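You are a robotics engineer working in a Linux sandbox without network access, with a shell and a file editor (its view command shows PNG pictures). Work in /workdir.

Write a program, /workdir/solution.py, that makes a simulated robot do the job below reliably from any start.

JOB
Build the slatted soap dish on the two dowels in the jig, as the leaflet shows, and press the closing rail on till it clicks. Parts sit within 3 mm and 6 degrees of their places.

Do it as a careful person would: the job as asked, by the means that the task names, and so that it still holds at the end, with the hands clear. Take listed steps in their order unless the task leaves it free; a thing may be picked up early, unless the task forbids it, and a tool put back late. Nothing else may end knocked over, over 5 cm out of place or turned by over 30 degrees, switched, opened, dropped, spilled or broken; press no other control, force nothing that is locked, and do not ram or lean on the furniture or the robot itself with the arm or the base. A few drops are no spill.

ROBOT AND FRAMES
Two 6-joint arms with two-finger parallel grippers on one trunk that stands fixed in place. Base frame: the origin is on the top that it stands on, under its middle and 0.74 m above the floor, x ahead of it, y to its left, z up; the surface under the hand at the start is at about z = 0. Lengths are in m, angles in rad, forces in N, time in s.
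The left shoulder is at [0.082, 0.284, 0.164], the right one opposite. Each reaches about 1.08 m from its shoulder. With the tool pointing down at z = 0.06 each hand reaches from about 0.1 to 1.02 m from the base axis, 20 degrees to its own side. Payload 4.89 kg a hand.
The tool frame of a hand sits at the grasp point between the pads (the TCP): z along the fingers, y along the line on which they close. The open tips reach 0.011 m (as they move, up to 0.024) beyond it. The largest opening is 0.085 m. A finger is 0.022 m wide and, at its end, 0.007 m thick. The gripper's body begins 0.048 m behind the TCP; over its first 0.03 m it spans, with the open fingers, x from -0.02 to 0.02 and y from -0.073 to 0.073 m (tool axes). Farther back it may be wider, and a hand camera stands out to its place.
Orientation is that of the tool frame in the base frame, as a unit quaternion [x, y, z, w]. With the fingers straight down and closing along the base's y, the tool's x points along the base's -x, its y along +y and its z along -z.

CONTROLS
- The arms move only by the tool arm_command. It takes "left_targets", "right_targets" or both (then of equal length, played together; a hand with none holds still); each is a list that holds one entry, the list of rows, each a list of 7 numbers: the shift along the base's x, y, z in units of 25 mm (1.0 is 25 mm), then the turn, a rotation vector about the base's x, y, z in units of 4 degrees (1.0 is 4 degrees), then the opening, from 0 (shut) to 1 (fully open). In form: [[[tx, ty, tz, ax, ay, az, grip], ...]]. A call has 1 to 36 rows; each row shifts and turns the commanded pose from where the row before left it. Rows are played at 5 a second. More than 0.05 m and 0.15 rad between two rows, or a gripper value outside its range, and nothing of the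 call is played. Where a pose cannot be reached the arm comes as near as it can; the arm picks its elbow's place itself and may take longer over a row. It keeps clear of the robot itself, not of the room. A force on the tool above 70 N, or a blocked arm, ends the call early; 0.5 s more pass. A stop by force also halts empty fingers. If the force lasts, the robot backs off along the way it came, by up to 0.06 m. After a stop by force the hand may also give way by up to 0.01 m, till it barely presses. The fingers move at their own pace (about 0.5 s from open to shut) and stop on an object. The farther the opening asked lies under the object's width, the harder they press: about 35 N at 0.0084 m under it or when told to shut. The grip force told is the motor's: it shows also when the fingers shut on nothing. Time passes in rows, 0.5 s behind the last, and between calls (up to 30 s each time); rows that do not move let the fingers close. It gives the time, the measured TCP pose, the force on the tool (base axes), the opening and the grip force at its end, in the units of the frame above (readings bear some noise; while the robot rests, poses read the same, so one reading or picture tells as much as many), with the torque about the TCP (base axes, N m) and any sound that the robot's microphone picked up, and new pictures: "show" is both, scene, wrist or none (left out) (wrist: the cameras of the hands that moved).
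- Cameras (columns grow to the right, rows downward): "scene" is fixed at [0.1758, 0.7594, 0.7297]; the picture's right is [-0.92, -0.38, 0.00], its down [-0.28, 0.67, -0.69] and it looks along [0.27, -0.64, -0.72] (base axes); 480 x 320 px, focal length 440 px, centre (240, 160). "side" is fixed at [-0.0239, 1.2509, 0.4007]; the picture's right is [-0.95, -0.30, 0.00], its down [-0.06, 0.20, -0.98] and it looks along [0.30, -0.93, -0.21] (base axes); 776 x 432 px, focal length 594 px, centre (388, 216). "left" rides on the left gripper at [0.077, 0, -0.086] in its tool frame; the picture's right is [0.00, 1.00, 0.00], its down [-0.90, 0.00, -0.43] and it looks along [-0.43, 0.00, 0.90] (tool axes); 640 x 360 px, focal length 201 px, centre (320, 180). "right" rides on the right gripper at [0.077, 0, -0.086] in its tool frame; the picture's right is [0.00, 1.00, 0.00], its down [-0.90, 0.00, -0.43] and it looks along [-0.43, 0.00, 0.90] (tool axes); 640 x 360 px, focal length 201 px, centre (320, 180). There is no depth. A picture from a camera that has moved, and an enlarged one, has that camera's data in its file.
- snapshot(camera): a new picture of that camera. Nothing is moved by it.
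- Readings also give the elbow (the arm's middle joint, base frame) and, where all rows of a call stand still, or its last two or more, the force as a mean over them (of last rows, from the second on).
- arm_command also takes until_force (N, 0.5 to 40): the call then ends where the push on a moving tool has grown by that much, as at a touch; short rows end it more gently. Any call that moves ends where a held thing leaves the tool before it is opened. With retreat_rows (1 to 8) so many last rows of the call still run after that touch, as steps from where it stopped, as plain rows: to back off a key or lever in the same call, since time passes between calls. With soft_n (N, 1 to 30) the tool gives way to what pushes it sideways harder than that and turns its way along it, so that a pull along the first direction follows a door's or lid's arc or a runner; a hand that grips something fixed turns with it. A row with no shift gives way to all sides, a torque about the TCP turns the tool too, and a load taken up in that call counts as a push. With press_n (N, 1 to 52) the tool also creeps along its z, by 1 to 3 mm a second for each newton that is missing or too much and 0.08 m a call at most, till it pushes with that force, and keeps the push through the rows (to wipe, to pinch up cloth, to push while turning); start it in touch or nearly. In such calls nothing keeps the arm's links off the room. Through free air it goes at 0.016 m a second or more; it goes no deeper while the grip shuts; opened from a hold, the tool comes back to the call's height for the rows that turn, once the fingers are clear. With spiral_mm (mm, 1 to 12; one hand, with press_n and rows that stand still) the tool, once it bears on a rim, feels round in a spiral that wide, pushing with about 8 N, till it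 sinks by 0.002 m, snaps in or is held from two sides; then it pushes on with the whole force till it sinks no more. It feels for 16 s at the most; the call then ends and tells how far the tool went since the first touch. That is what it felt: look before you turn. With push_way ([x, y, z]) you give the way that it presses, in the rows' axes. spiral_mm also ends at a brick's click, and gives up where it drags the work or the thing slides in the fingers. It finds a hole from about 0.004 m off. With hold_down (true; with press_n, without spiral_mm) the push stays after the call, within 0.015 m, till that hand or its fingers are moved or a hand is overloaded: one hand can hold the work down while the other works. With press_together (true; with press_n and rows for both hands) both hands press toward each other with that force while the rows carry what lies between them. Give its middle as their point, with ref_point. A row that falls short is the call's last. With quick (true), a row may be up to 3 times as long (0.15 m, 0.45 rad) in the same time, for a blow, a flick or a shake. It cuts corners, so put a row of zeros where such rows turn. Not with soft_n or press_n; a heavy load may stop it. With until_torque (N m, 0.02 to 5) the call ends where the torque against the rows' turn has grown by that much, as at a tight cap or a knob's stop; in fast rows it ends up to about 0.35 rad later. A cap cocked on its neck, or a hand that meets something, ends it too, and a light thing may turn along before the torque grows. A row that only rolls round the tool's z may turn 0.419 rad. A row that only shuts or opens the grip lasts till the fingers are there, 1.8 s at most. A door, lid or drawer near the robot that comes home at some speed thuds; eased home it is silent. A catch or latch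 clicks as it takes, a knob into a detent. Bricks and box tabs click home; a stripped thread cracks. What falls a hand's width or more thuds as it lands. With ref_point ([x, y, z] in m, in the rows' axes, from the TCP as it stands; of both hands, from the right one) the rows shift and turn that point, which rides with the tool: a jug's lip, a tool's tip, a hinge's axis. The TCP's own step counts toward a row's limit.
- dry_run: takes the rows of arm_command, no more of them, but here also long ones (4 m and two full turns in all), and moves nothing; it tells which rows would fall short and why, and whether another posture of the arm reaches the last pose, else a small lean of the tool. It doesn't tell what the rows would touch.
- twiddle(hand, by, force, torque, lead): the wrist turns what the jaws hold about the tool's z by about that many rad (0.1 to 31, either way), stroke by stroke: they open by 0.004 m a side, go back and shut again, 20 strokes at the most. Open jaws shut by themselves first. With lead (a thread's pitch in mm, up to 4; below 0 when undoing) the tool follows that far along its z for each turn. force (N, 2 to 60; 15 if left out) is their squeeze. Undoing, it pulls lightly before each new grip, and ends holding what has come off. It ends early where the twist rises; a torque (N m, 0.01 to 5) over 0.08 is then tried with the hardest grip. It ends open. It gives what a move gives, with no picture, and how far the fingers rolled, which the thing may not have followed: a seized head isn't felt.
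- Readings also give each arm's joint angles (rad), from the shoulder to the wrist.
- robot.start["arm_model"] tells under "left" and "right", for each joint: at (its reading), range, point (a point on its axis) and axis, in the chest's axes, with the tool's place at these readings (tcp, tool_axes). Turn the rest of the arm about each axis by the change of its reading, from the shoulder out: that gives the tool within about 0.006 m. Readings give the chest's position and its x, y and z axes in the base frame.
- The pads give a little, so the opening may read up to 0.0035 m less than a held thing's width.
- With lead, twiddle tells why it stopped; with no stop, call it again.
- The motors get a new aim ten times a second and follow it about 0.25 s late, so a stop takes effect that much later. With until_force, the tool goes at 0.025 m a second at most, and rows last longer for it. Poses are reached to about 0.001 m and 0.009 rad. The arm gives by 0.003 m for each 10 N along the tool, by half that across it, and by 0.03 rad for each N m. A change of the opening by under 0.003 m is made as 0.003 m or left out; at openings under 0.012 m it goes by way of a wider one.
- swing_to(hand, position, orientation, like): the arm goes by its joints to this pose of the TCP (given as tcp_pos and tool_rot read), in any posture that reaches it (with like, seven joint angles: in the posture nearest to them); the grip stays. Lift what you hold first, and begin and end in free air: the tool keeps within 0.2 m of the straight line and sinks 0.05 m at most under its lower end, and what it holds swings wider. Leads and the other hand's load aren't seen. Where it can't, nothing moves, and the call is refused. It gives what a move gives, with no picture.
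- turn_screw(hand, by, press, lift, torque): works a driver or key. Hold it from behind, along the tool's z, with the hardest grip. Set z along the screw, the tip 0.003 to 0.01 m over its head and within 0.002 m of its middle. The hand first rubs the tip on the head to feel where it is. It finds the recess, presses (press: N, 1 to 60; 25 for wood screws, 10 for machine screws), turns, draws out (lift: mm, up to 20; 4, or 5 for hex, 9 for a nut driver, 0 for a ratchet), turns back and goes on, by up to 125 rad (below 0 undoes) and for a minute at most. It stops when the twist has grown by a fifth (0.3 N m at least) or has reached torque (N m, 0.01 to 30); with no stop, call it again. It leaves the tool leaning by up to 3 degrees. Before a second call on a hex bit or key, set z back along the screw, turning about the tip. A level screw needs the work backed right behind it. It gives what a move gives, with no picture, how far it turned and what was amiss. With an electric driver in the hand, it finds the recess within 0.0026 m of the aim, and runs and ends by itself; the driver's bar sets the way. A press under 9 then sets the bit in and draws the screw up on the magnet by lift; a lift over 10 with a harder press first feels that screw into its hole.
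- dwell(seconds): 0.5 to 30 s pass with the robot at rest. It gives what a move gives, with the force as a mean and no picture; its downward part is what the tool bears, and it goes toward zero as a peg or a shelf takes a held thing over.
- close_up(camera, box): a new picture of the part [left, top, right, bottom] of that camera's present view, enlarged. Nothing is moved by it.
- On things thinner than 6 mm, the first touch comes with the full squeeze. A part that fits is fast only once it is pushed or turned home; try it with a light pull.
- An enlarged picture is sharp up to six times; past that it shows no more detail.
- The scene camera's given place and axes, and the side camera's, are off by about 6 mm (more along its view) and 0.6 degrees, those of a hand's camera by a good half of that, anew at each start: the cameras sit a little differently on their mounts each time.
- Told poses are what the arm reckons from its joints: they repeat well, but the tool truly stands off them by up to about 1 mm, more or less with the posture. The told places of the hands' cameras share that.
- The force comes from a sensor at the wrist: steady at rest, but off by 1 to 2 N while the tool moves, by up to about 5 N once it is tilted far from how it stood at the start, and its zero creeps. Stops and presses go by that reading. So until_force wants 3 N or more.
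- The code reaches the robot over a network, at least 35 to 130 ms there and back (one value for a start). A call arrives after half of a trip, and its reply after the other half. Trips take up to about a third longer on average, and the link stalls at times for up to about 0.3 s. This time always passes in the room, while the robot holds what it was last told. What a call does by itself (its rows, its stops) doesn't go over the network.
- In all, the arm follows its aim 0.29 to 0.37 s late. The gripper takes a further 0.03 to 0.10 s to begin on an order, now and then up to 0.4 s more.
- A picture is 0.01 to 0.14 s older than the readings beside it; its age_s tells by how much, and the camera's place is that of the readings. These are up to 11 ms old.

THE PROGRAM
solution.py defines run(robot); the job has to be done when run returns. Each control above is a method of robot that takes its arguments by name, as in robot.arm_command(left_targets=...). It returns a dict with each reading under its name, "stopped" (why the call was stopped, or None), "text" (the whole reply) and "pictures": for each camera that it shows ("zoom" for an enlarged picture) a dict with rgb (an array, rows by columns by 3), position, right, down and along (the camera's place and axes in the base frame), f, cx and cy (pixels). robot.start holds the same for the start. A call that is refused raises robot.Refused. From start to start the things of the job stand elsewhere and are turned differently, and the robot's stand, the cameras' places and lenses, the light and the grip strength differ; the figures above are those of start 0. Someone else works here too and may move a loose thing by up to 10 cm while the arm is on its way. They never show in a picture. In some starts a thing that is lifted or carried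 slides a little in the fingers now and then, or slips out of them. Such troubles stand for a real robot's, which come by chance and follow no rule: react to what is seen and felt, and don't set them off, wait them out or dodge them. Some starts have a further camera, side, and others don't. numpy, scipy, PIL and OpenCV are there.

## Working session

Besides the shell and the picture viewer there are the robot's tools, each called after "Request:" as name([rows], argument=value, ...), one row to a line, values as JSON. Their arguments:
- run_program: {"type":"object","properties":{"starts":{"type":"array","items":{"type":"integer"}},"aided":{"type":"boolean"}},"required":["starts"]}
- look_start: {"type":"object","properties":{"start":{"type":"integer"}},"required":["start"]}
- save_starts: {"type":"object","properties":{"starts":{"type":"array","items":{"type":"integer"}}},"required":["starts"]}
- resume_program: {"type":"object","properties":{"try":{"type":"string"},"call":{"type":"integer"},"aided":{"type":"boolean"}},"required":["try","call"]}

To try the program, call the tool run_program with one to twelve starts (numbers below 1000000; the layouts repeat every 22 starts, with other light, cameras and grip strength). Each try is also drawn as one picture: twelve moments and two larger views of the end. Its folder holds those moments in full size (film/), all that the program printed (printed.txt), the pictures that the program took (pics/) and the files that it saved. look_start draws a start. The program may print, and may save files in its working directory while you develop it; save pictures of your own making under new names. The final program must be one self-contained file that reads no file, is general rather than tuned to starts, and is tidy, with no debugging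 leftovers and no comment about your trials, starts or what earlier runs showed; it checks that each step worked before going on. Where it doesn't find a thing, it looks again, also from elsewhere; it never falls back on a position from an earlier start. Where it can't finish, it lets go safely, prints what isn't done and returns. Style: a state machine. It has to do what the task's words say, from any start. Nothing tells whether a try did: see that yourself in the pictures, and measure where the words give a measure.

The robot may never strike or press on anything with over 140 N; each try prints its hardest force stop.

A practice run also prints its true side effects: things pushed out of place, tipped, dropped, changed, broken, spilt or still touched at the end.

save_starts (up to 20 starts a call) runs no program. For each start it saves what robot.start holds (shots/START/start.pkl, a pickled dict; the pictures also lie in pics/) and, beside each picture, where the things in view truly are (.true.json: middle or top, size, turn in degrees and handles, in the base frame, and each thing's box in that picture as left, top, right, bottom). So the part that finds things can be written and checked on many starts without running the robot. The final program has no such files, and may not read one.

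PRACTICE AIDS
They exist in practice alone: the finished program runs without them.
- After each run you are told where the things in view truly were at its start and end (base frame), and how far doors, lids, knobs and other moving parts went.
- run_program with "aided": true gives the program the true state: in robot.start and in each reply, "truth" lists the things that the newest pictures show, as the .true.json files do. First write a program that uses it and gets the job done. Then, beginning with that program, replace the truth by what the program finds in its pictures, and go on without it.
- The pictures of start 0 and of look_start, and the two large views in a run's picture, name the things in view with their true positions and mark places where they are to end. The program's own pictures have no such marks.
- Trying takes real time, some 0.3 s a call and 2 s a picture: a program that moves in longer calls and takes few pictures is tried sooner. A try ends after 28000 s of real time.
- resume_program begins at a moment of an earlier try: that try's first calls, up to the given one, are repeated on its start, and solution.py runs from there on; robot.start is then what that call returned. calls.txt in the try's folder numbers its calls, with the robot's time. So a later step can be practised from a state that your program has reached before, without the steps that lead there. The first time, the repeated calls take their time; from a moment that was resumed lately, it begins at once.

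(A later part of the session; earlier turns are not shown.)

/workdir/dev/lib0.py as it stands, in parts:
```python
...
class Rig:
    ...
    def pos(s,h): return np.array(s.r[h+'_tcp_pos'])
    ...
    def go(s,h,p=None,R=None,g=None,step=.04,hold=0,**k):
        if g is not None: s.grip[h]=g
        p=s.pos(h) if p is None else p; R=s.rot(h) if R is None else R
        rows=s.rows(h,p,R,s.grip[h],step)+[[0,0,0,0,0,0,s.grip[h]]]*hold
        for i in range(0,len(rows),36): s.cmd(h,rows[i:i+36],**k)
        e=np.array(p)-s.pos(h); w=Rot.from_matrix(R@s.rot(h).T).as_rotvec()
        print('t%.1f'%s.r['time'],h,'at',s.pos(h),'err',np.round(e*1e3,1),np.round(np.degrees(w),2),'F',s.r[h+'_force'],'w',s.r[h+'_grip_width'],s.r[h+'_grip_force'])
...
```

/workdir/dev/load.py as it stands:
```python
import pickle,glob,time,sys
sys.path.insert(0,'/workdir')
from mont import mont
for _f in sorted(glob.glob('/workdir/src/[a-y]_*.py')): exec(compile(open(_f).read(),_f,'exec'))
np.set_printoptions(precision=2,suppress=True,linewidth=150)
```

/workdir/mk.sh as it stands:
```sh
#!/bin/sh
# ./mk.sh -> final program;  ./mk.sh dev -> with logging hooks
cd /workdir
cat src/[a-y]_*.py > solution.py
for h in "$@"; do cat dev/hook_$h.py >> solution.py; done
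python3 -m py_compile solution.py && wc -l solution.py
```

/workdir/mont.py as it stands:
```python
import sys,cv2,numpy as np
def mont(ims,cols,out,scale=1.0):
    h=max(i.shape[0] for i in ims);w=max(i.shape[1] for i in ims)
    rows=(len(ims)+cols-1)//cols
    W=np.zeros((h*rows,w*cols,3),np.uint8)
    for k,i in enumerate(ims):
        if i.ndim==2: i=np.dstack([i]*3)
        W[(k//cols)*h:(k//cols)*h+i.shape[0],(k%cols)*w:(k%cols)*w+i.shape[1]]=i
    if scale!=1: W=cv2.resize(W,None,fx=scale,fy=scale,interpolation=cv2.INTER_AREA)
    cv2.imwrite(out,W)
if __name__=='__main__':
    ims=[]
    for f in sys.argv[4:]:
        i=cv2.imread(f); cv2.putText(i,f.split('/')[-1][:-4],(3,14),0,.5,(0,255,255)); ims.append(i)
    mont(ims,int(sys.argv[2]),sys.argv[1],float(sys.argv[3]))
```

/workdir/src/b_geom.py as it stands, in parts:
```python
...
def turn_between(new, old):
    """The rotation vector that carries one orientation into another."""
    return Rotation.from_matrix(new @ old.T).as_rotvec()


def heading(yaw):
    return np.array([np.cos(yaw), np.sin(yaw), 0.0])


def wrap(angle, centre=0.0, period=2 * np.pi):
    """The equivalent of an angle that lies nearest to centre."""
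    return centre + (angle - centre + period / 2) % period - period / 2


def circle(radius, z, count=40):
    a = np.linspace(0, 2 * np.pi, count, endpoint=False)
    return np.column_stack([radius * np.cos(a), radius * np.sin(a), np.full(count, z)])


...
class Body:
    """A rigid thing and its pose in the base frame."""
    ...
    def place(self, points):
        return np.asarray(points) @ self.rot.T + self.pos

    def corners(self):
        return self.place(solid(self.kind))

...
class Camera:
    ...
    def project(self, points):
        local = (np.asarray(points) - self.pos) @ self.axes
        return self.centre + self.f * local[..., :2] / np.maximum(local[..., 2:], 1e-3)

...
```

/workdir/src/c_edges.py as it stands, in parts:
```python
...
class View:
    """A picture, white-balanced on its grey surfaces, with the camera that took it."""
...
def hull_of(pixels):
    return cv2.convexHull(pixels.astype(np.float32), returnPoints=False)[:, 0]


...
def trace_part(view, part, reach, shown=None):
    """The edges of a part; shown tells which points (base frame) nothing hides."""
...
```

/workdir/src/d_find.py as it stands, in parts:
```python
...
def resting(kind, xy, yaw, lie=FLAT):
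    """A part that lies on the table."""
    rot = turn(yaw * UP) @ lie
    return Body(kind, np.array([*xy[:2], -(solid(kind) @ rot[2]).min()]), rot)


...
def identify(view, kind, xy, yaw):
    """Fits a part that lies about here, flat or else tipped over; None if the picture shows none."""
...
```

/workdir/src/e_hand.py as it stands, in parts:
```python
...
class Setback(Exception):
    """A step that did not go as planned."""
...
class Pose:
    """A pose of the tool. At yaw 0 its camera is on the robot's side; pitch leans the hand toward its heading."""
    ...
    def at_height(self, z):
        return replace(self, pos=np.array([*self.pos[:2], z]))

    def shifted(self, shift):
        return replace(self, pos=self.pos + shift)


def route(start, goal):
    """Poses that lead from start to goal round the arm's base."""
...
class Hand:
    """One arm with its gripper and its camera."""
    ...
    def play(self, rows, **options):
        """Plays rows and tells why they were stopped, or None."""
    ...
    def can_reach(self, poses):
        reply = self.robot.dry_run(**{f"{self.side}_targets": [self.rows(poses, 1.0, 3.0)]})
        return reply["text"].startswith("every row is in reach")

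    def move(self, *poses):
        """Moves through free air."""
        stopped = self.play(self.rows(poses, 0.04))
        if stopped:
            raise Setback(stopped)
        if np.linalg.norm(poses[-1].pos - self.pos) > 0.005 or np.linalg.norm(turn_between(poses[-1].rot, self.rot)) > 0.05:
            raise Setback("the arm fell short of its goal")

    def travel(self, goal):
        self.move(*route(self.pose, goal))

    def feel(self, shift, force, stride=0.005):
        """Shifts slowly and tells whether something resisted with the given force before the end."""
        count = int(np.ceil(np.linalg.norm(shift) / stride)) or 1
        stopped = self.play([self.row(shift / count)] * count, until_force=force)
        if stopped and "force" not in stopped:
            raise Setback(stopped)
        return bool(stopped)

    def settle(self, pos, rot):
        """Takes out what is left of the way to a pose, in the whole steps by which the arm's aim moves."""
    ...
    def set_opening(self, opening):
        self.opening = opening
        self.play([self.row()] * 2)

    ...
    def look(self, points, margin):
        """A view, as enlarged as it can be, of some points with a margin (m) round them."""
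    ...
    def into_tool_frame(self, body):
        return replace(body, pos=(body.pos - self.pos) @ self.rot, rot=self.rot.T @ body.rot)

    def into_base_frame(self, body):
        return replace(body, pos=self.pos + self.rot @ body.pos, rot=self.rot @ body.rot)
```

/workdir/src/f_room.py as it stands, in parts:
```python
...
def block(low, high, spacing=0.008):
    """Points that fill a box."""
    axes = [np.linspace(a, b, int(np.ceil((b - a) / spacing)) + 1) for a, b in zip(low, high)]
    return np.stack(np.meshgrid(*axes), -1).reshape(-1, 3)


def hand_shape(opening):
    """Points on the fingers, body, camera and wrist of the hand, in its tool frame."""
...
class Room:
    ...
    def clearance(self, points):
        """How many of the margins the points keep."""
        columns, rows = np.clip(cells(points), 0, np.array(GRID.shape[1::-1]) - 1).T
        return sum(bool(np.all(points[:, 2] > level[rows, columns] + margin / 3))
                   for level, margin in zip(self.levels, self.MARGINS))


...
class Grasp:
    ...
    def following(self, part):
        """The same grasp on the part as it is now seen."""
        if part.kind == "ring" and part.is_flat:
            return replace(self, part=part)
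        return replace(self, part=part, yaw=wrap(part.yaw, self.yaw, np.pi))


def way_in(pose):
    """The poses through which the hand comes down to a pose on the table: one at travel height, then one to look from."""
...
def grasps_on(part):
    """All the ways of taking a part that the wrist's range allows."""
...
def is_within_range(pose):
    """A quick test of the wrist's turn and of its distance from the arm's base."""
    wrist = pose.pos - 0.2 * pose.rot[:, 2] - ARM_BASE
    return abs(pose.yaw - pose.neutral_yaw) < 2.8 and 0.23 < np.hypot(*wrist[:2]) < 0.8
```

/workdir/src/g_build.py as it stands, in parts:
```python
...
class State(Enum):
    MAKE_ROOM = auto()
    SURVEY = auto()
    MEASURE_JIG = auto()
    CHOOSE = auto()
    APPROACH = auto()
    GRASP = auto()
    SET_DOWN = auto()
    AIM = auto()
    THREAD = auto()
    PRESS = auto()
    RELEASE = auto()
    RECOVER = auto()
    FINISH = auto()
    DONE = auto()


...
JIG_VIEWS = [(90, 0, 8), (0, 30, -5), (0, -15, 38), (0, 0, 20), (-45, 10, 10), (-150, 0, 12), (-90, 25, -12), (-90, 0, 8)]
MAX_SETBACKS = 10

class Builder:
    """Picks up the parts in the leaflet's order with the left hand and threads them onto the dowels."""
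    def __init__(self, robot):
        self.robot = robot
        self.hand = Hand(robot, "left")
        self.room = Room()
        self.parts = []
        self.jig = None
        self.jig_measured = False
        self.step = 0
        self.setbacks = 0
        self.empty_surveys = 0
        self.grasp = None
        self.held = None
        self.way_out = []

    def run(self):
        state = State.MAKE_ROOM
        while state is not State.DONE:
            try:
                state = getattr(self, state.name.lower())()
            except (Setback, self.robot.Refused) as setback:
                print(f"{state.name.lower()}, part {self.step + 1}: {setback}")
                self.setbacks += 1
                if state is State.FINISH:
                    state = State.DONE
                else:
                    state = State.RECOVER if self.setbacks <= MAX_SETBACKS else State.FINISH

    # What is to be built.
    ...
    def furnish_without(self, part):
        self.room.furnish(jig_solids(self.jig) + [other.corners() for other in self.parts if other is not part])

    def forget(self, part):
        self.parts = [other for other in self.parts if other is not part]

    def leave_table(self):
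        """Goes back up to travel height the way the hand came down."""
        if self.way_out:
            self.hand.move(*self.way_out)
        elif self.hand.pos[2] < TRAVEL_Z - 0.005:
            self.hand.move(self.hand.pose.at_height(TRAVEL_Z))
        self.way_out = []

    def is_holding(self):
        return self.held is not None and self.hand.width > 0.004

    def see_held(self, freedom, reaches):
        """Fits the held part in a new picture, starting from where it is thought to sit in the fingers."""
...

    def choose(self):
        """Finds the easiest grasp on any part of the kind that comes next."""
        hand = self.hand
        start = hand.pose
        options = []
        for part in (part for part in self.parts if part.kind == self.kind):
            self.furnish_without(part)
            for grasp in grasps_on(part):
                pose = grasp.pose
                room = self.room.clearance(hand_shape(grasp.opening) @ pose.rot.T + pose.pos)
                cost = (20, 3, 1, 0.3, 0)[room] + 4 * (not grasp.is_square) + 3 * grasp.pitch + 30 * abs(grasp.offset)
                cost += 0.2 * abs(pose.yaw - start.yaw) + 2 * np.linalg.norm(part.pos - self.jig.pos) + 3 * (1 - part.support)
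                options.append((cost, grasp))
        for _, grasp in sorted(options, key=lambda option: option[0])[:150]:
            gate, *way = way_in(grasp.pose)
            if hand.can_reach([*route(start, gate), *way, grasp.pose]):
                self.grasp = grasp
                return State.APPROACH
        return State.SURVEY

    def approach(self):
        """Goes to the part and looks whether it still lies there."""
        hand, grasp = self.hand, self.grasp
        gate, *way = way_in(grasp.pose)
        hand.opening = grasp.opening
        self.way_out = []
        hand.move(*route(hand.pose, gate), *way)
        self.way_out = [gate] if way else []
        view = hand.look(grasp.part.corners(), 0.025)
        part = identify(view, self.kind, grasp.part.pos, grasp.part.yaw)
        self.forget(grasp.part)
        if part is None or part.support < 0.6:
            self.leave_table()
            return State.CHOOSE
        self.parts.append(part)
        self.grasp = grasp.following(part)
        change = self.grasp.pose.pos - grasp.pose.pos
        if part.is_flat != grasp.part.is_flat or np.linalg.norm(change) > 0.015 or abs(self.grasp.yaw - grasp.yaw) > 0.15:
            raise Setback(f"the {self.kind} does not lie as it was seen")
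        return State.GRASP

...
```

```bash
cd /workdir && python3 - <<'EOF'
s=open('src/g_build.py').read()
s=s.replace("    GRASP = auto()","    PICK_UP = auto()").replace("State.GRASP","State.PICK_UP")
s=s.replace("MAX_SETBACKS = 10","MAX_ATTEMPTS = 12")
s=s.replace('''        self.setbacks = 0
        self.empty_surveys = 0
''','''        self.attempts = 0
        self.surveys = 0
        self.tried = []
''').replace("empty_surveys","surveys")
s=s.replace('''                self.setbacks += 1
                if state is State.FINISH:
                    state = State.DONE
                else:
                    state = State.RECOVER if self.setbacks <= MAX_SETBACKS else State.FINISH
''','''                self.attempts += 1
                state = State.DONE if state is State.FINISH else State.RECOVER
            if self.attempts > MAX_ATTEMPTS and state is not State.DONE:
                state = State.FINISH
''')
a=s.index("    def choose(self)")
s=s[:a]+'''    def choose(self):
        """Finds the easiest grasp on any part of the kind that comes next."""
        hand = self.hand
        start = hand.pose
        options = []
        for part in (part for part in self.parts if part.kind == self.kind):
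            self.furnish_without(part)
            tried = [old for old in self.tried if np.linalg.norm(old.part.pos - part.pos) < 0.015]
            for grasp in grasps_on(part):
                pose = grasp.pose
                cost = CRAMP_COST[self.room.clearance(hand_shape(grasp.opening) @ pose.rot.T + pose.pos)]
                cost += 4 * (not grasp.is_square) + 3 * grasp.pitch + 30 * abs(grasp.offset) + 3 * (1 - part.support)
                cost += 0.2 * abs(pose.yaw - start.yaw) + 2 * np.linalg.norm(part.pos - self.jig.pos)
                cost += sum(2 + 3 * (abs(wrap(old.yaw - grasp.yaw)) < 0.5 and old.pitch == grasp.pitch) for old in tried)
                options.append((cost, grasp))
        for _, grasp in sorted(options, key=lambda option: option[0])[:150]:
            gate, *way = way_in(grasp.pose)
            if hand.can_reach([*route(start, gate), *way, grasp.pose]):
                self.grasp = grasp
                self.tried.append(grasp)
                self.attempts += 1
                return State.APPROACH
        return State.SURVEY

    def approach(self):
        """Goes to the part and looks whether it still lies there."""
        hand, grasp = self.hand, self.grasp
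        gate, *way = way_in(grasp.pose)
        hand.opening = grasp.opening
        hand.travel(gate)
        if way:
            self.way_out = [gate]
            hand.move(*way)
        part = identify(hand.look(grasp.part.corners(), 0.025), self.kind, grasp.part.pos, grasp.part.yaw)
        if part is None or part.support < 0.6:
            raise Setback(f"the {self.kind} is not where it was seen")
        self.forget(grasp.part)
        self.parts.append(part)
        self.grasp = grasp.following(part)
        if part.is_flat == grasp.part.is_flat and abs(self.grasp.yaw - grasp.yaw) < 0.15:
            return State.PICK_UP
        self.tried.pop()
        self.leave_table()
        return State.CHOOSE

    def pick_up(self):
        """Takes the part, checks its width and sees how it sits in the fingers."""
        hand, grasp = self.hand, self.grasp
        pose = grasp.pose
        self.way_out = way_in(pose)[::-1]
        hand.move(pose.at_height(pose.pos[2] + grasp.part.corners()[:, 2].max() + 0.010))
        if hand.feel(pose.pos - hand.pos, 6):
            raise Setback("the fingers met something on their way down")
        hand.set_opening(0.0)
        if not -0.0035 < hand.width - grasp.width < 0.0015:
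            hand.set_opening(max(grasp.opening, hand.width + 0.008))
            raise Setback(f"the fingers did not close on the {self.kind}")
        self.forget(grasp.part)
        self.held = hand.into_tool_frame(grasp.part)
        self.held.pos[1] = 0.0
        if grasp.is_square:
            seen = self.see_held(ON_TABLE, (0.003, 0.0015, 0.0007, 0.0005))
            if seen.support < 0.5:
                hand.set_opening(grasp.opening)
                raise Setback(f"the {self.kind} does not sit squarely in the fingers")
            self.held = hand.into_tool_frame(seen)
        self.leave_table()
        self.surveys = 0
        return State.AIM if grasp.is_square else State.SET_DOWN

    def set_down(self):
        """Lays the held part flat on a free spot, from where it can be taken squarely."""
        hand, held = self.hand, self.held
        start = hand.pose
        pitch = self.grasp.pitch if self.grasp.part.is_flat else 1.0
        self.furnish_without(None)
        shape = np.vstack([hand_shape(self.grasp.opening), held.place(block(*box(SIZE[held.kind])[[0, -1]]))])
        spots = GRID[::10, ::10][self.room.clear[::10, ::10]]
        spots = spots[(np.linalg.norm(spots - ARM_BASE[:2], axis=1) > 0.31) & (np.linalg.norm(spots, axis=1) > 0.2)
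                      & (np.linalg.norm(spots - self.jig.pos[:2], axis=1) < 0.3)]
        options = []
        for yaw in start.yaw + np.array([0, -0.6, 0.6, -1.2, 1.2]):
            rot = Pose(start.pos, yaw, pitch).rot
            points = shape @ rot.T
            for spot in spots:
                pose = Pose(np.array([*(spot - (rot @ held.pos)[:2]), -points[:, 2].min()]), yaw, pitch)
                cost = CRAMP_COST[self.room.clearance(points + pose.pos)]
                options.append((cost + 4 * np.linalg.norm(pose.pos - start.pos) + 0.3 * abs(yaw - start.yaw), pose))
        for _, pose in sorted(options, key=lambda option: option[0])[:60]:
            above = pose.at_height(TRAVEL_Z + 0.01)
            if is_within_range(pose) and hand.can_reach([*route(start, above), pose]):
                break
        else:
            print(f"there is no room to put the {held.kind} down")
            return State.FINISH
        hand.travel(above)
        self.way_out = [above]
        hand.move(pose.shifted(0.025 * UP))
        hand.feel(pose.pos - hand.pos, 4, 0.003)
        part = hand.into_base_frame(held)
        hand.set_opening(self.grasp.opening)
        self.held = None
        self.parts.append(replace(resting(part.kind, part.pos, part.yaw), support=1.0))
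        self.leave_table()
        return State.CHOOSE

    def seated_pose(self):
        """The pose of the tool that puts the held part in its place."""
        seat = self.seat(self.step)
        pose = Pose(seat.pos)
        if seat.kind != "ring":
            pose.yaw = seat.yaw
            pose.yaw += wrap(seat.yaw - replace(self.held, rot=pose.rot @ self.held.rot).yaw, 0.0, np.pi)
        return pose.shifted(-pose.rot @ self.held.pos)

    def aim(self):
        """Carries the part to just beside the dowels and looks whether it has slid in the fingers."""
        hand = self.hand
        aside = (0.012 if self.kind == "ring" else -0.05) * heading(0.0)
        hand.travel(self.seated_pose().shifted(aside).at_height(TRAVEL_Z))
        if not self.is_holding():
            raise Setback(f"the {self.kind} has slipped out")
        seen = hand.into_tool_frame(self.see_held(ON_TABLE, (0.002, 0.001, 0.0005)))
        if seen.support < 0.55 or np.abs(seen.corners() - self.held.corners()).max() > 0.0006:
            print(f"the {self.kind} has slid in the fingers")
            return State.SET_DOWN
        return State.THREAD

    def thread(self):
        """Feels the part onto the dowels and carries it down as far as the hand can go."""
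        hand = self.hand
        seated, axis = self.seated_pose(), self.jig.rot[:, 2]
        entry = seated.shifted((DOWEL_TOP + 0.003 - self.seat(self.step).corners()[:, 2].min()) * axis)
        hand.move(entry.at_height(TRAVEL_Z))
        hand.settle(entry.pos, entry.rot)
        if hand.feel(-0.008 * axis, 16, 0.001) and hand.pos[2] > entry.pos[2] - 0.0065:
            self.attempts += 1
            self.leave_table()
            return State.AIM
        if self.kind == "rail":
            return State.PRESS
        lowest = max(seated.pos[2], DOWEL_TOP - PALM + 0.003)
        hand.feel((lowest - 0.001 - hand.pos[2]) * axis, 16)
        if hand.pos[2] > lowest + 0.002:
            raise Setback(f"the {self.kind} does not go down to its place")
        return State.RELEASE

    def press(self):
        """Presses the closing rail on till it clicks."""
        hand = self.hand
        for force in (10, 20, 30, 40):
            hand.play([hand.row()] * 10, press_n=force)
            print(hand.reading["text"])
        return State.RELEASE

    def release(self):
        """Lets go and draws the hand up clear of the dowels."""
        self.hand.set_opening(self.grasp.opening)
        self.held = None
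        self.step += 1
        self.attempts, self.tried = 0, []
        self.leave_table()
        return State.CHOOSE if self.step < len(LEAFLET_ORDER) else State.FINISH

    def recover(self):
        """Gets the hand up and empty after a setback."""
        if self.is_holding() and self.hand.opening == 0:
            self.leave_table()
            return State.SET_DOWN
        self.held = None
        self.leave_table()
        return State.SURVEY

    def finish(self):
        """Leaves the hands empty and clear, and tells what is not done."""
        hand = self.hand
        if self.step < len(LEAFLET_ORDER):
            print("not done: " + ", ".join(LEAFLET_ORDER[self.step:]))
        hand.move(hand.pose.at_height(0.3))
        return State.DONE


def run(robot):
    Builder(robot).run()
'''
s=s.replace("MAX_ATTEMPTS = 12","MAX_ATTEMPTS = 14\nCRAMP_COST = (20, 3, 1, 0.3, 0)")
open('src/g_build.py','w').write(s)
EOF
cat > dev/hook_dev.py <<'EOF'


# ---- dev hooks (not part of the final program)
import builtins, pickle, traceback, time as _time
_LOG = open('log.txt', 'w'); _REC = []
def _log(*a):
    builtins.print(*a, file=_LOG, flush=True)
def print(*a):
    _log('PRINT', *a); builtins.print(*[str(x)[:160] for x in a])
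np.set_printoptions(precision=2, suppress=True, linewidth=200)
def _b(p):
    return None if p is None else '%s %s yaw %.1f tilt %.1f sup %.2f' % (p.kind, np.round(p.pos * 1e3, 2), np.degrees(p.yaw), np.degrees(np.arccos(min(1, abs(p.rot[2, 2])))), p.support)
class _Spy:
    def __init__(s, robot): s._r = robot; s.start = robot.start; s.Refused = robot.Refused; s.n = 0; s.last = robot.start
    def __getattr__(s, name):
        f = getattr(s._r, name)
        def call(**k):
            r = f(**k); s.n += 1
            if name == 'arm_command':
                h = 'left' if 'left_targets' in k else 'right'; s.last = r
                extra = {a: b for a, b in k.items() if a not in (h + '_targets', 'show')}
                t = r['text']; snd = [l for l in t.split('\n') if 'sound' in l.lower() or 'click' in l.lower() or 'thud' in l.lower()]
                _log('  #%d t%.1f %s n=%d' % (s.n, r['time'], h[0], len(k[h + '_targets'][0])), extra or '', np.array(r[h + '_tcp_pos']) * 1e3, 'F', r[h + '_force'], 'w', r[h + '_grip_width'], (r['stopped'] or '')[:110], snd or '')
            elif name == 'dry_run':
                if not r['text'].startswith('every'): _log('  #%d dry' % s.n, r['text'][:110].replace('\n', ' '))
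            elif name == 'close_up':
                p = dict(r['pictures']['zoom']); _log('  #%d pic %d' % (s.n, len(_REC)))
                _REC.append(dict(n=s.n, state=_STATE[0], pic=p, box=k['box'], read={a: b for a, b in s.last.items() if a not in ('pictures', 'truth', 'arm_model')}))
            return r
        return call
_STATE = [None]
def _wrap_state(name):
    f = getattr(Builder, name)
    def g(self):
        _STATE[0] = (name, self.step, self.held, self.grasp, self.hand.mount, self.jig)
        _log('==', name, 'step', self.step, 'att', self.attempts)
        try:
            return f(self)
        finally:
            if name == 'survey': _log('   jig', _b(self.jig)); [_log('   ', _b(p)) for p in self.parts]
            if name == 'measure_jig': _log('   jig', _b(self.jig), 'mount', self.hand.mount[:3] * 1e3, np.degrees(self.hand.mount[3:]))
            if name in ('choose', 'approach') and self.grasp: _log('   ', _b(self.grasp.part), 'yaw %.0f pitch %.2f off %.3f' % (np.degrees(self.grasp.pose.yaw), self.grasp.pitch, self.grasp.offset))
    setattr(Builder, name, g)
for _s in State:
    if _s is not State.DONE: _wrap_state(_s.name.lower())
_see = Builder.see_held
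def _see2(self, *a, **k):
    r = _see(self, *a, **k); _log('    held', _b(self.held), '-> seen', _b(self.hand.into_tool_frame(r))); return r
Builder.see_held = _see2
_settle = Hand.settle
def _settle2(self, pos, rot):
    _settle(self, pos, rot); _log('    settle err', (pos - self.pos) * 1e3, np.degrees(turn_between(rot, self.rot)))
Hand.settle = _settle2
def run(robot):
    b = Builder(_Spy(robot))
    try:
        b.run()
    except Exception:
        print(traceback.format_exc()[-150:]); _log(traceback.format_exc())
    finally:
        _log('END t', b.hand.reading['time'], 'step', b.step)
        for r in _REC:
            r['pic']['rgb'] = None
            n, st, held, g, mount, jig = r['state']
            d = lambda x: None if x is None else dict(x.__dict__)
            r['state'] = dict(name=n, step=st, held=d(held), part=d(g.part) if g else None, mount=mount, jig=d(jig))
        pickle.dump(_REC, open('rec.pkl', 'wb'))
EOF
./mk.sh dev
```

```text
1165 solution.py
```

Request:
run_program(starts=[0])

```text
start 0: the program ran to its end; ended at 282 s after 193 calls; force stops 0; side effects: none; picture: runs/011_start0/film.png
truly, at the start (base frame, m): spacer ring middle [0.26, 0.006, 0.005], turned -118.0 degrees; spacer ring middle [0.345, -0.055, 0.005], turned 82.0 degrees; dish slat middle [0.204, 0.193, 0.004], turned -124.0 degrees; spacer ring middle [0.449, 0.156, 0.005], turned 40.0 degrees; spacer ring middle [0.394, 0.112, 0.005], turned -3.0 degrees; spacer ring middle [0.408, 0.193, 0.005], turned 75.0 degrees; spacer ring middle [0.218, 0.057, 0.005], turned 61.0 degrees; dish slat middle [0.302, 0.321, 0.004], turned -80.0 degrees; spacer ring middle [0.288, -0.058, 0.005], turned -123.0 degrees; spacer ring middle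 [0.155, 0.043, 0.005], turned 119.0 degrees; dish slat middle [0.435, 0.295, 0.004], turned 121.0 degrees; spacer ring middle [0.183, -0.127, 0.005], turned -33.0 degrees; spacer ring middle [0.389, -0.172, 0.005], turned -5.0 degrees; closing rail middle [0.457, 0.005, 0.006], turned -63.0 degrees; leaflet middle [0.614, 0.141, 0.133], turned -89.0 degrees; letter a block middle [0.366, -0.226, 0.02], turned -90.0 degrees
truly, at the end (base frame, m): spacer ring middle [0.328, 0.16, 0.025], turned -107.0 degrees; spacer ring middle [0.345, -0.055, 0.005], turned 82.0 degrees; dish slat middle [0.27, 0.131, 0.004], turned 90.0 degrees; spacer ring middle [0.328, 0.08, 0.025], turned 37.0 degrees; spacer ring middle [0.394, 0.112, 0.005], turned -3.0 degrees; dish slat middle [0.27, 0.13, 0.012], turned -90.0 degrees; spacer ring middle [0.408, 0.193, 0.005], turned 75.0 degrees; spacer ring middle [0.351, 0.17, 0.023], turned 177.0 degrees; dish slat middle [0.302, 0.321, 0.004], turned -80.0 degrees; spacer ring middle [0.288, -0.058, 0.005], turned -123.0 degrees; spacer ring middle [0.155, 0.043, 0.005], turned 119.0 degrees; dish slat middle [0.435, 0.295, 0.004], turned 121.0 degrees; spacer ring middle [0.183, -0.127, 0.005], turned -33.0 degrees; spacer ring middle [0.389, -0.172, 0.005], turned -5.0 degrees; closing rail middle [0.457, 0.005, 0.006], turned -63.0 degrees; dowelled rail middle [0.328, 0.12, 0.059], turned -90.0 degrees
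the ring has slid in the fingers
the slat has slid in the fingers
approach, part 3: the slat is not where it was seen
approach, part 3: the slat is not where it was seen
approach, part 3: the slat is not where it was seen
approach, part 3: the slat is not where it was seen
the slat has slid in the fingers
approach, part 3: the slat is not where it was seen
approach, part 3: the slat is not where it was seen
not done: slat, ring, ring, slat, ring, ring, slat, ring, ring, slat, ring, ring, rail
```

```bash
cd /workdir && cut -c1-190 runs/011_start0/log.txt | head -150; ls runs/011_start0/pics | head -30
```

```text
== make_room step 0 att 0
  #1 t5.0 r n=21  [ 350.1 -700.7  380.1] F [0.4, -0.4, 0.7] w 0.0852  
== survey step 0 att 0
  #2 t5.9 l n=1  [564.5 366.4 348.6] F [-0.2, -0.1, -0.3] w 0.0852  
  #3 t8.6 l n=10  [334.4 119.9 309.8] F [-0.4, -0.3, 0.5] w 0.0852  
  #4 pic 0
  #5 pic 1
  #6 t10.2 l n=2  [390.7 120.4 319.9] F [-0.2, -0.7, -0.6] w 0.0852  
  #7 pic 2
  #8 pic 3
  #9 t11.8 l n=3  [430.1 120.  330.6] F [-0.4, 0.5, 0.1] w 0.0852  
  #10 pic 4
  #11 pic 5
   jig jig [332.93 124.21  18.8 ] yaw -90.2 tilt 0.0 sup 0.95
    ring [262.2   11.37   5.  ] yaw -2.5 tilt 0.0 sup 1.00
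    ring [220.56  60.66   5.  ] yaw -0.3 tilt 0.0 sup 1.00
    ring [395.43 114.31   5.  ] yaw -0.2 tilt 0.0 sup 1.00
    ring [450.33 158.01   5.  ] yaw -4.3 tilt 0.0 sup 1.00
    ring [412.51 195.38   5.  ] yaw 2.5 tilt 0.0 sup 1.00
    slat [440.26 295.32   4.  ] yaw 120.4 tilt 0.0 sup 0.94
    slat [206.38 194.32   4.  ] yaw 56.0 tilt 0.0 sup 0.93
    rail [460.76   7.5    6.  ] yaw 116.4 tilt 0.0 sup 0.86
    ring [288.69 -51.46   5.  ] yaw 0.1 tilt 0.0 sup 0.79
    ring [158.82  47.38   5.  ] yaw 0.1 tilt 0.0 sup 0.79
    ring [349.5  -48.62   5.  ] yaw -1.4 tilt 0.0 sup 0.75
    ring [ 185.43 -120.83    5.  ] yaw -4.0 tilt 0.0 sup 0.71
    ring [ 390.12 -165.88    5.  ] yaw -6.5 tilt 0.0 sup 0.71
    slat [ 75.53 217.9    4.  ] yaw 95.3 tilt 0.0 sup 0.59
    slat [303.06 321.32   4.  ] yaw 99.2 tilt 0.0 sup 0.58
== measure_jig step 0 att 0
  #12 t22.5 l n=16  [333.5 173.  170.2] F [-0.1, -0.3, -0.1] w 0.0852  
  #13 pic 6
  #14 t26.2 l n=14  [373.5 123.9 150.4] F [-0.2, -1.6, -0.1] w 0.0852  
  #15 pic 7
  #16 t28.5 l n=7  [306.1 124.6 153.9] F [-0.1, 0.6, -0.2] w 0.0852  
  #17 pic 8
  #18 t30.0 l n=3  [341.6 123.9 160.2] F [-0.5, 0.5, -0.3] w 0.0852  
  #19 pic 9
  #20 t32.2 l n=7  [351.7 106.1 157. ] F [0.1, -0.7, -0.2] w 0.0852  
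  #21 pic 10
  #22 t36.3 l n=16  [302.1 106.1 168.3] F [0.2, -0.6, -0.1] w 0.0852  
  #23 pic 11
  #24 t39.2 l n=10  [332.4  48.6 150.6] F [0.4, 0.4, 0.0] w 0.0852  
  #25 pic 12
  #26 t41.0 l n=4  [333.   74.6 171.3] F [-0.2, -0.3, -0.5] w 0.0852  
  #27 pic 13
   jig jig [327.84 120.79  19.31] yaw -90.0 tilt 0.1 sup 0.97 mount [-1.64 -0.96 -7.19] [ 0.03  0.02 -0.24]
== choose step 0 att 0
    ring [220.56  60.66   5.  ] yaw -0.3 tilt 0.0 sup 1.00 yaw -90 pitch 0.00 off 0.000
== approach step 0 att 1
  #29 t47.4 l n=4  [220.   61.2 149.3] F [-0.2, 0.2, 0.1] w 0.0292  
  #30 pic 14
    ring [217.81  57.37   5.  ] yaw 0.8 tilt 0.0 sup 1.00 yaw -90 pitch 0.00 off 0.000
== pick_up step 0 att 1
  #31 t48.9 l n=3  [218.6  57.3  46.3] F [-0.3, -0.3, 0.6] w 0.0292  
  #32 t50.6 l n=5 {'until_force': 6} [217.6  57.4  25.3] F [-0.2, 0.1, -0.2] w 0.0292  
  #33 t52.0 l n=2  [217.6  57.3  26.5] F [-0.6, 0.0, -0.1] w 0.016  
  #34 pic 15
    held ring [ 0.07  0.   21.5 ] yaw 89.1 tilt 0.2 sup 1.00 -> seen ring [ 2.88  0.18 21.5 ] yaw 89.3 tilt 0.2 sup 1.00
  #35 t53.7 l n=4  [217.3  57.6 150.1] F [0.0, 0.2, -0.2] w 0.016  
== aim step 0 att 1
  #36 t57.6 l n=16  [343.6 160.3 149.8] F [-0.6, 0.3, -0.1] w 0.016  
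  #37 pic 16
    held ring [ 2.88  0.18 21.5 ] yaw 89.3 tilt 0.2 sup 1.00 -> seen ring [ 1.95  0.71 21.5 ] yaw 89.0 tilt 0.2 sup 0.91
PRINT the ring has slid in the fingers
== set_down step 0 att 1
  #39 t60.2 l n=1  [352.  169.8 159.7] F [-0.3, 0.0, -0.3] w 0.016  
  #40 t61.5 l n=3  [352.5 170.3  51.5] F [-0.2, 0.2, -0.2] w 0.016  
  #41 t63.1 l n=9 {'until_force': 4} [353.3 169.8  43.8] F [-0.3, -0.1, 0.5] w 0.016 stopped in row 5 (left hand): the force on the tool changed by as much as was asked; the commanded pose n
  #42 t64.4 l n=2  [353.3 169.8  43.7] F [-0.5, 0.0, -0.1] w 0.0287  
  #43 t65.8 l n=3  [353.4 169.6 160.4] F [0.1, -0.3, -0.5] w 0.0287  
== choose step 0 att 1
    ring [262.2   11.37   5.  ] yaw -2.5 tilt 0.0 sup 1.00 yaw 0 pitch 0.00 off 0.000
== approach step 0 att 2
  #45 t72.8 l n=6  [261.8  11.1 150. ] F [-0.4, -0.2, -0.2] w 0.0287  
  #46 pic 17
    ring [260.44   7.1    5.  ] yaw -2.0 tilt 0.0 sup 1.00 yaw 0 pitch 0.00 off 0.000
== pick_up step 0 att 2
  #47 t74.3 l n=3  [260.1   7.8  46.2] F [-0.3, -0.3, 0.0] w 0.0287  
  #48 t76.0 l n=5 {'until_force': 6} [260.5   7.6  26.4] F [-0.2, -0.1, 0.1] w 0.0287  
  #49 t77.4 l n=2  [260.5   7.5  26.5] F [-0.2, -0.1, 0.2] w 0.0151  
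  #50 pic 18
    held ring [ 0.01  0.   21.5 ] yaw -178.4 tilt 0.4 sup 1.00 -> seen ring [-0.13  0.92 21.5 ] yaw -177.3 tilt 0.4 sup 1.00
  #51 t79.1 l n=4  [260.   7. 150.] F [0.1, 0.1, -0.4] w 0.0151  
== aim step 0 att 2
  #52 t81.0 l n=6  [340.2 159.7 149.5] F [-0.2, -0.3, 0.2] w 0.0151  
  #53 pic 19
    held ring [-0.13  0.92 21.5 ] yaw -177.3 tilt 0.4 sup 1.00 -> seen ring [-0.48  0.74 21.5 ] yaw -175.6 tilt 0.4 sup 0.92
== thread step 0 att 2
  #54 t82.1 l n=1  [328.2 159.9 149.5] F [0.1, 0.2, -0.5] w 0.0151  
  #55 t83.3 l n=2  [328.3 159.7 141.4] F [-0.5, -0.2, 0.4] w 0.0151  
  #56 t84.4 l n=2  [328.5 159.6 139.9] F [-0.4, -0.1, 0.3] w 0.0151  
    settle err [-0.57  0.13  0.62] [-0.11  0.   -0.23]
  #57 t86.7 l n=8 {'until_force': 16} [328.4 159.7 132.6] F [-0.4, -0.3, 0.2] w 0.0151  
  #58 t90.2 l n=14 {'until_force': 16} [328.6 159.5  65.2] F [-0.3, 0.1, 0.3] w 0.0151  
== release step 0 att 2
  #59 t91.6 l n=2  [328.6 159.5  65.2] F [-0.4, -0.1, 0.2] w 0.0292  
  #60 t92.9 l n=3  [327.8 159.9 149.7] F [-0.1, -0.1, 0.1] w 0.0292  
== choose step 1 att 0
    ring [450.33 158.01   5.  ] yaw -4.3 tilt 0.0 sup 1.00 yaw 0 pitch 0.00 off 0.000
== approach step 1 att 1
  #62 t98.5 l n=4  [451.5 157.6 149.8] F [-0.6, -0.2, 0.0] w 0.0292  
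  #63 pic 20
    ring [448.96 157.08   5.  ] yaw -5.1 tilt 0.0 sup 1.00 yaw 0 pitch 0.00 off 0.000
== pick_up step 1 att 1
  #64 t100.1 l n=3  [448.6 157.1  46.5] F [-0.2, 0.4, -0.1] w 0.0292  
  #65 t101.8 l n=5 {'until_force': 6} [448.6 157.2  25.9] F [-0.6, 0.0, 0.0] w 0.0292  
  #66 t103.1 l n=2  [449.2 157.5  26. ] F [-0.7, 0.0, 0.2] w 0.016  
  #67 pic 21
    held ring [ 0.19  0.   21.  ] yaw -175.1 tilt 0.4 sup 1.00 -> seen ring [-0.33  1.11 21.  ] yaw -174.2 tilt 0.4 sup 1.00
  #68 t104.8 l n=4  [448.5 157.  150.1] F [-0.3, -0.2, -0.4] w 0.016  
== aim step 1 att 1
  #69 t106.3 l n=4  [338.5  79.1 150.2] F [-0.3, 0.3, -0.3] w 0.016  
  #70 pic 22
    held ring [-0.33  1.11 21.  ] yaw -174.2 tilt 0.4 sup 1.00 -> seen ring [-0.36  1.06 21.  ] yaw -174.4 tilt 0.4 sup 1.00
== thread step 1 att 1
  #71 t107.7 l n=1  [328.3  80.1 149.4] F [-0.3, 0.1, -0.2] w 0.016  
  #72 t108.8 l n=2  [328.5  78.8 141. ] F [-0.6, 0.3, 0.2] w 0.016  
  #73 t109.9 l n=2  [327.8  80.  139.8] F [-0.6, 0.1, 0.1] w 0.016  
    settle err [-0.08 -0.46  0.22] [-0.11  0.11  0.23]
  #74 t112.2 l n=8 {'until_force': 16} [327.8  80.2 131.7] F [-0.4, 0.3, -0.2] w 0.016  
  #75 t115.8 l n=14 {'until_force': 16} [327.9  80.   64.4] F [-0.4, 0.1, -0.1] w 0.016  
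== release step 1 att 1
  #76 t117.1 l n=2  [327.9  80.   64.4] F [-0.5, -0.2, 0.0] w 0.0287  
  #77 t118.4 l n=3  [327.7  80.3 150.3] F [-0.1, -0.1, -0.3] w 0.0287  
== choose step 2 att 0
    slat [206.38 194.32   4.  ] yaw 56.0 tilt 0.0 sup 0.93 yaw 56 pitch 0.00 off 0.000
== approach step 2 att 1
  #79 t121.5 l n=9  [206.6 194.3 149.7] F [-0.2, 0.1, -0.3] w 0.032  
  #80 pic 23
    slat [204.13 193.77   4.  ] yaw 56.0 tilt 0.0 sup 0.78 yaw 56 pitch 0.00 off 0.000
== pick_up step 2 att 1
  #81 t123.0 l n=3  [203.9 193.3  44.4] F [-0.3, 0.2, -0.1] w 0.0316  
  #82 t124.6 l n=4 {'until_force': 6} [204.  194.3  26.3] F [-0.5, 0.0, -0.1] w 0.032  
  #83 t125.9 l n=2  [204.  194.3  26.4] F [-0.4, -0.1, 0.0] w 0.0189  
  #84 pic 24
    held slat [ 0.45  0.   22.4 ] yaw -180.0 tilt 0.3 sup 0.78 -> seen slat [ 0.22  0.38 22.4 ] yaw 179.8 tilt 0.3 sup 0.83
  #85 t127.6 l n=4  [204.  194.  149.8] F [-0.1, 0.2, -0.5] w 0.0189  
== aim step 2 att 1
  #86 t132.3 l n=20  [277.7 120.6 149.4] F [-0.5, 0.0, -0.6] w 0.0189  
  #87 pic 25
    held slat [ 0.22  0.38 22.4 ] yaw 179.8 tilt 0.3 sup 0.83 -> seen slat [ 1.64 -0.15 22.4 ] yaw 179.8 tilt 0.3 sup 0.75
PRINT the slat has slid in the fingers
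== set_down step 2 att 1
  #89 t135.1 l n=1  [269.9 129.8 160.3] F [-0.1, 0.1, -0.5] w 0.0189  
  #90 t136.4 l n=3  [268.9 129.9  51.3] F [-0.4, 0.0, 0.1] w 0.0189  
  #91 t138.9 l n=9 {'until_force': 4} [269.9 129.9  27.2] F [-0.6, 0.0, 0.2] w 0.0189  
  #92 t140.2 l n=2  [269.3 129.6  27.2] F [-3.6, 1.6, 1.6] w 0.032  
  #93 t141.8 l n=4  [270.4 129.6 159.9] F [-0.7, 0.1, -0.1] w 0.032  
== choose step 2 att 1
000_left.json
000_left.png
000_right.json
000_right.png
000_scene.json
000_scene.png
000_side.json
000_side.png
005_zoom.json
005_zoom.png
006_zoom.json
006_zoom.png
008_zoom.json
008_zoom.png
009_zoom.json
009_zoom.png
012_zoom.json
012_zoom.png
013_zoom.json
013_zoom.png
016_zoom.json
016_zoom.png
018_zoom.json
018_zoom.png
021_zoom.json
021_zoom.png
023_zoom.json
023_zoom.png
025_zoom.json
025_zoom.png
```

View /workdir/runs/011_start0/film.png

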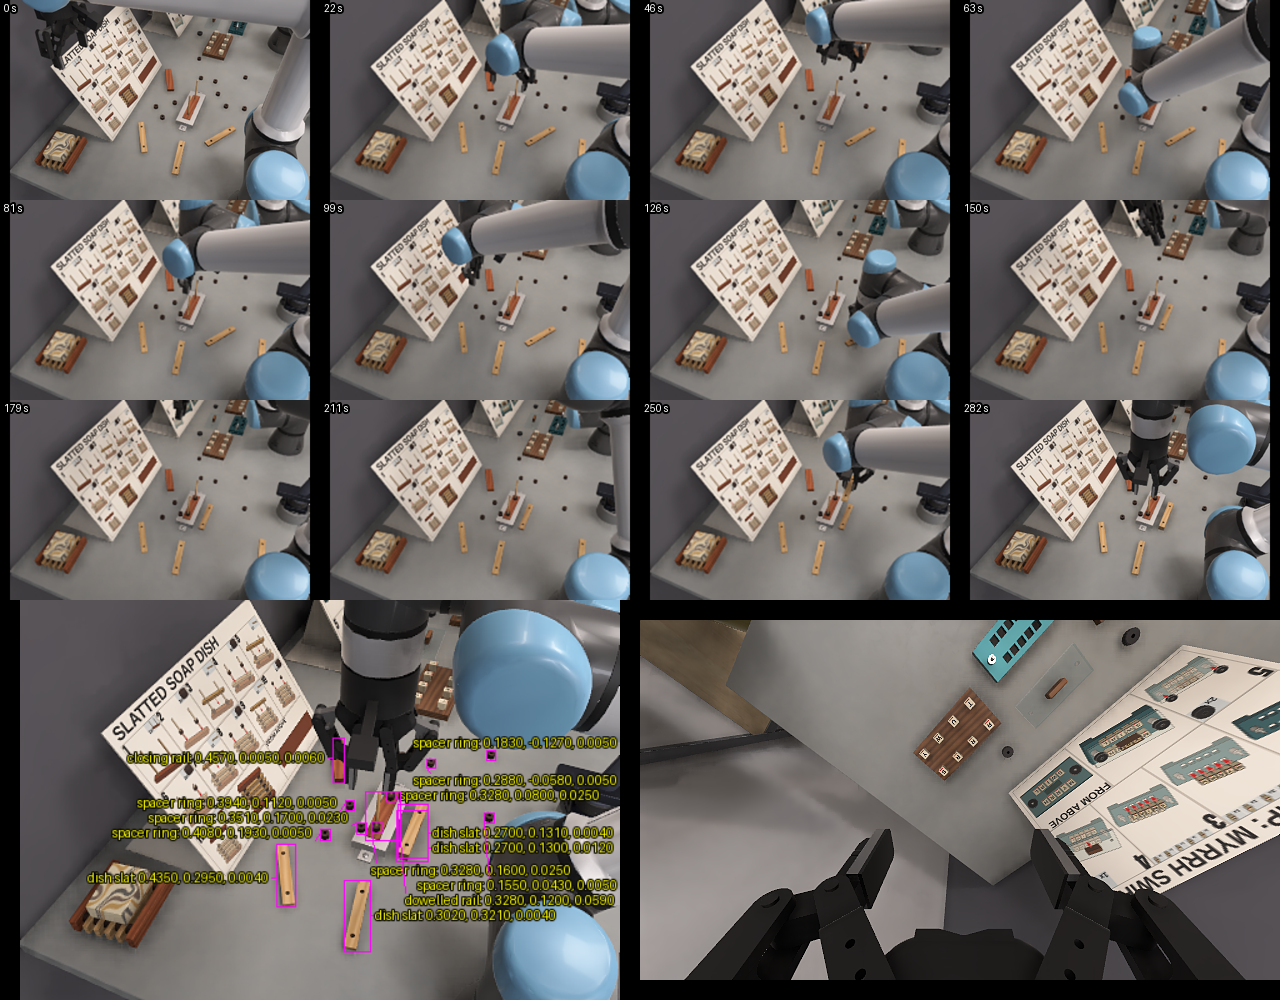

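```bash
cd /workdir && cat >> dev/load.py <<'EOF'
def recs(run):
    R=pickle.load(open(f'/workdir/runs/{run}/rec.pkl','rb'))
    F=sorted(glob.glob(f'/workdir/runs/{run}/pics/*_zoom.png'),key=lambda f:int(f.split('/')[-1].split('_')[0]))
    for r,f in zip(R,F):
        r['file']=f; st=r['state']
        for k in ('held','part','jig'): st[k]=Body(**st[k]) if st[k] else None
    return R
def view_of(r):
    p=dict(r['pic']); p['rgb']=cv2.imread(r['file'])[...,::-1].copy()
    return View(p,r['state']['mount'])
def hand_of(r):
    class Rb: start=r['read']
    h=Hand(Rb,'left'); h.mount=r['state']['mount']; return h
def draw(r,v,bodies=(),edges=None,text=''):
    im=cv2.imread(r['file'])
    for b,c in zip(bodies,[(0,255,0),(255,0,255),(255,255,0)]*20):
        if b is None: continue
        px=v.camera.project(b.corners()); cv2.polylines(im,[np.round(px[hull_of(px)]*16).astype(np.int32)],True,c,1,cv2.LINE_AA,4)
    if edges is not None:
        for f,c in zip(edges.found,edges.clear): cv2.circle(im,tuple(int(x) for x in np.round(f)),1,(0,255,255) if c else (0,0,255),-1)
    cv2.putText(im,text,(3,14),0,.5,(0,255,255)); return im
EOF
grep -n -A4 "== approach step 2" runs/011_start0/log.txt | cut -c1-120 | grep pic | head
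cat > dev/t_x.py <<'EOF'
exec(open('dev/load.py').read())
R=recs('011_start0'); ims=[]
for k in (15,16,23,24,25,26):
    r=R[k]; v=view_of(r); st=r['state']; h=hand_of(r)
    b=h.into_base_frame(st['held']) if st['name']=='aim' else st['part']
    f=fit(b,[v],trace_part,ON_TABLE,(.007,.004,.002,.001))
    ims.append(draw(r,v,[],trace_part(v,f,.001),'%d %s %.2f'%(k,st['name'],f.support)))
mont(ims,2,'pics/m.png')
EOF
python3 dev/t_x.py
```

```text
130-  #80 pic 23
132-== pick_up step 2 att 1
154-  #96 pic 26
186-  #109 pic 33
218-  #122 pic 40
250-  #135 pic 47
284-  #150 pic 54
301-  #163 pic 55
303-== pick_up step 2 att 11
325-  #179 pic 58
```

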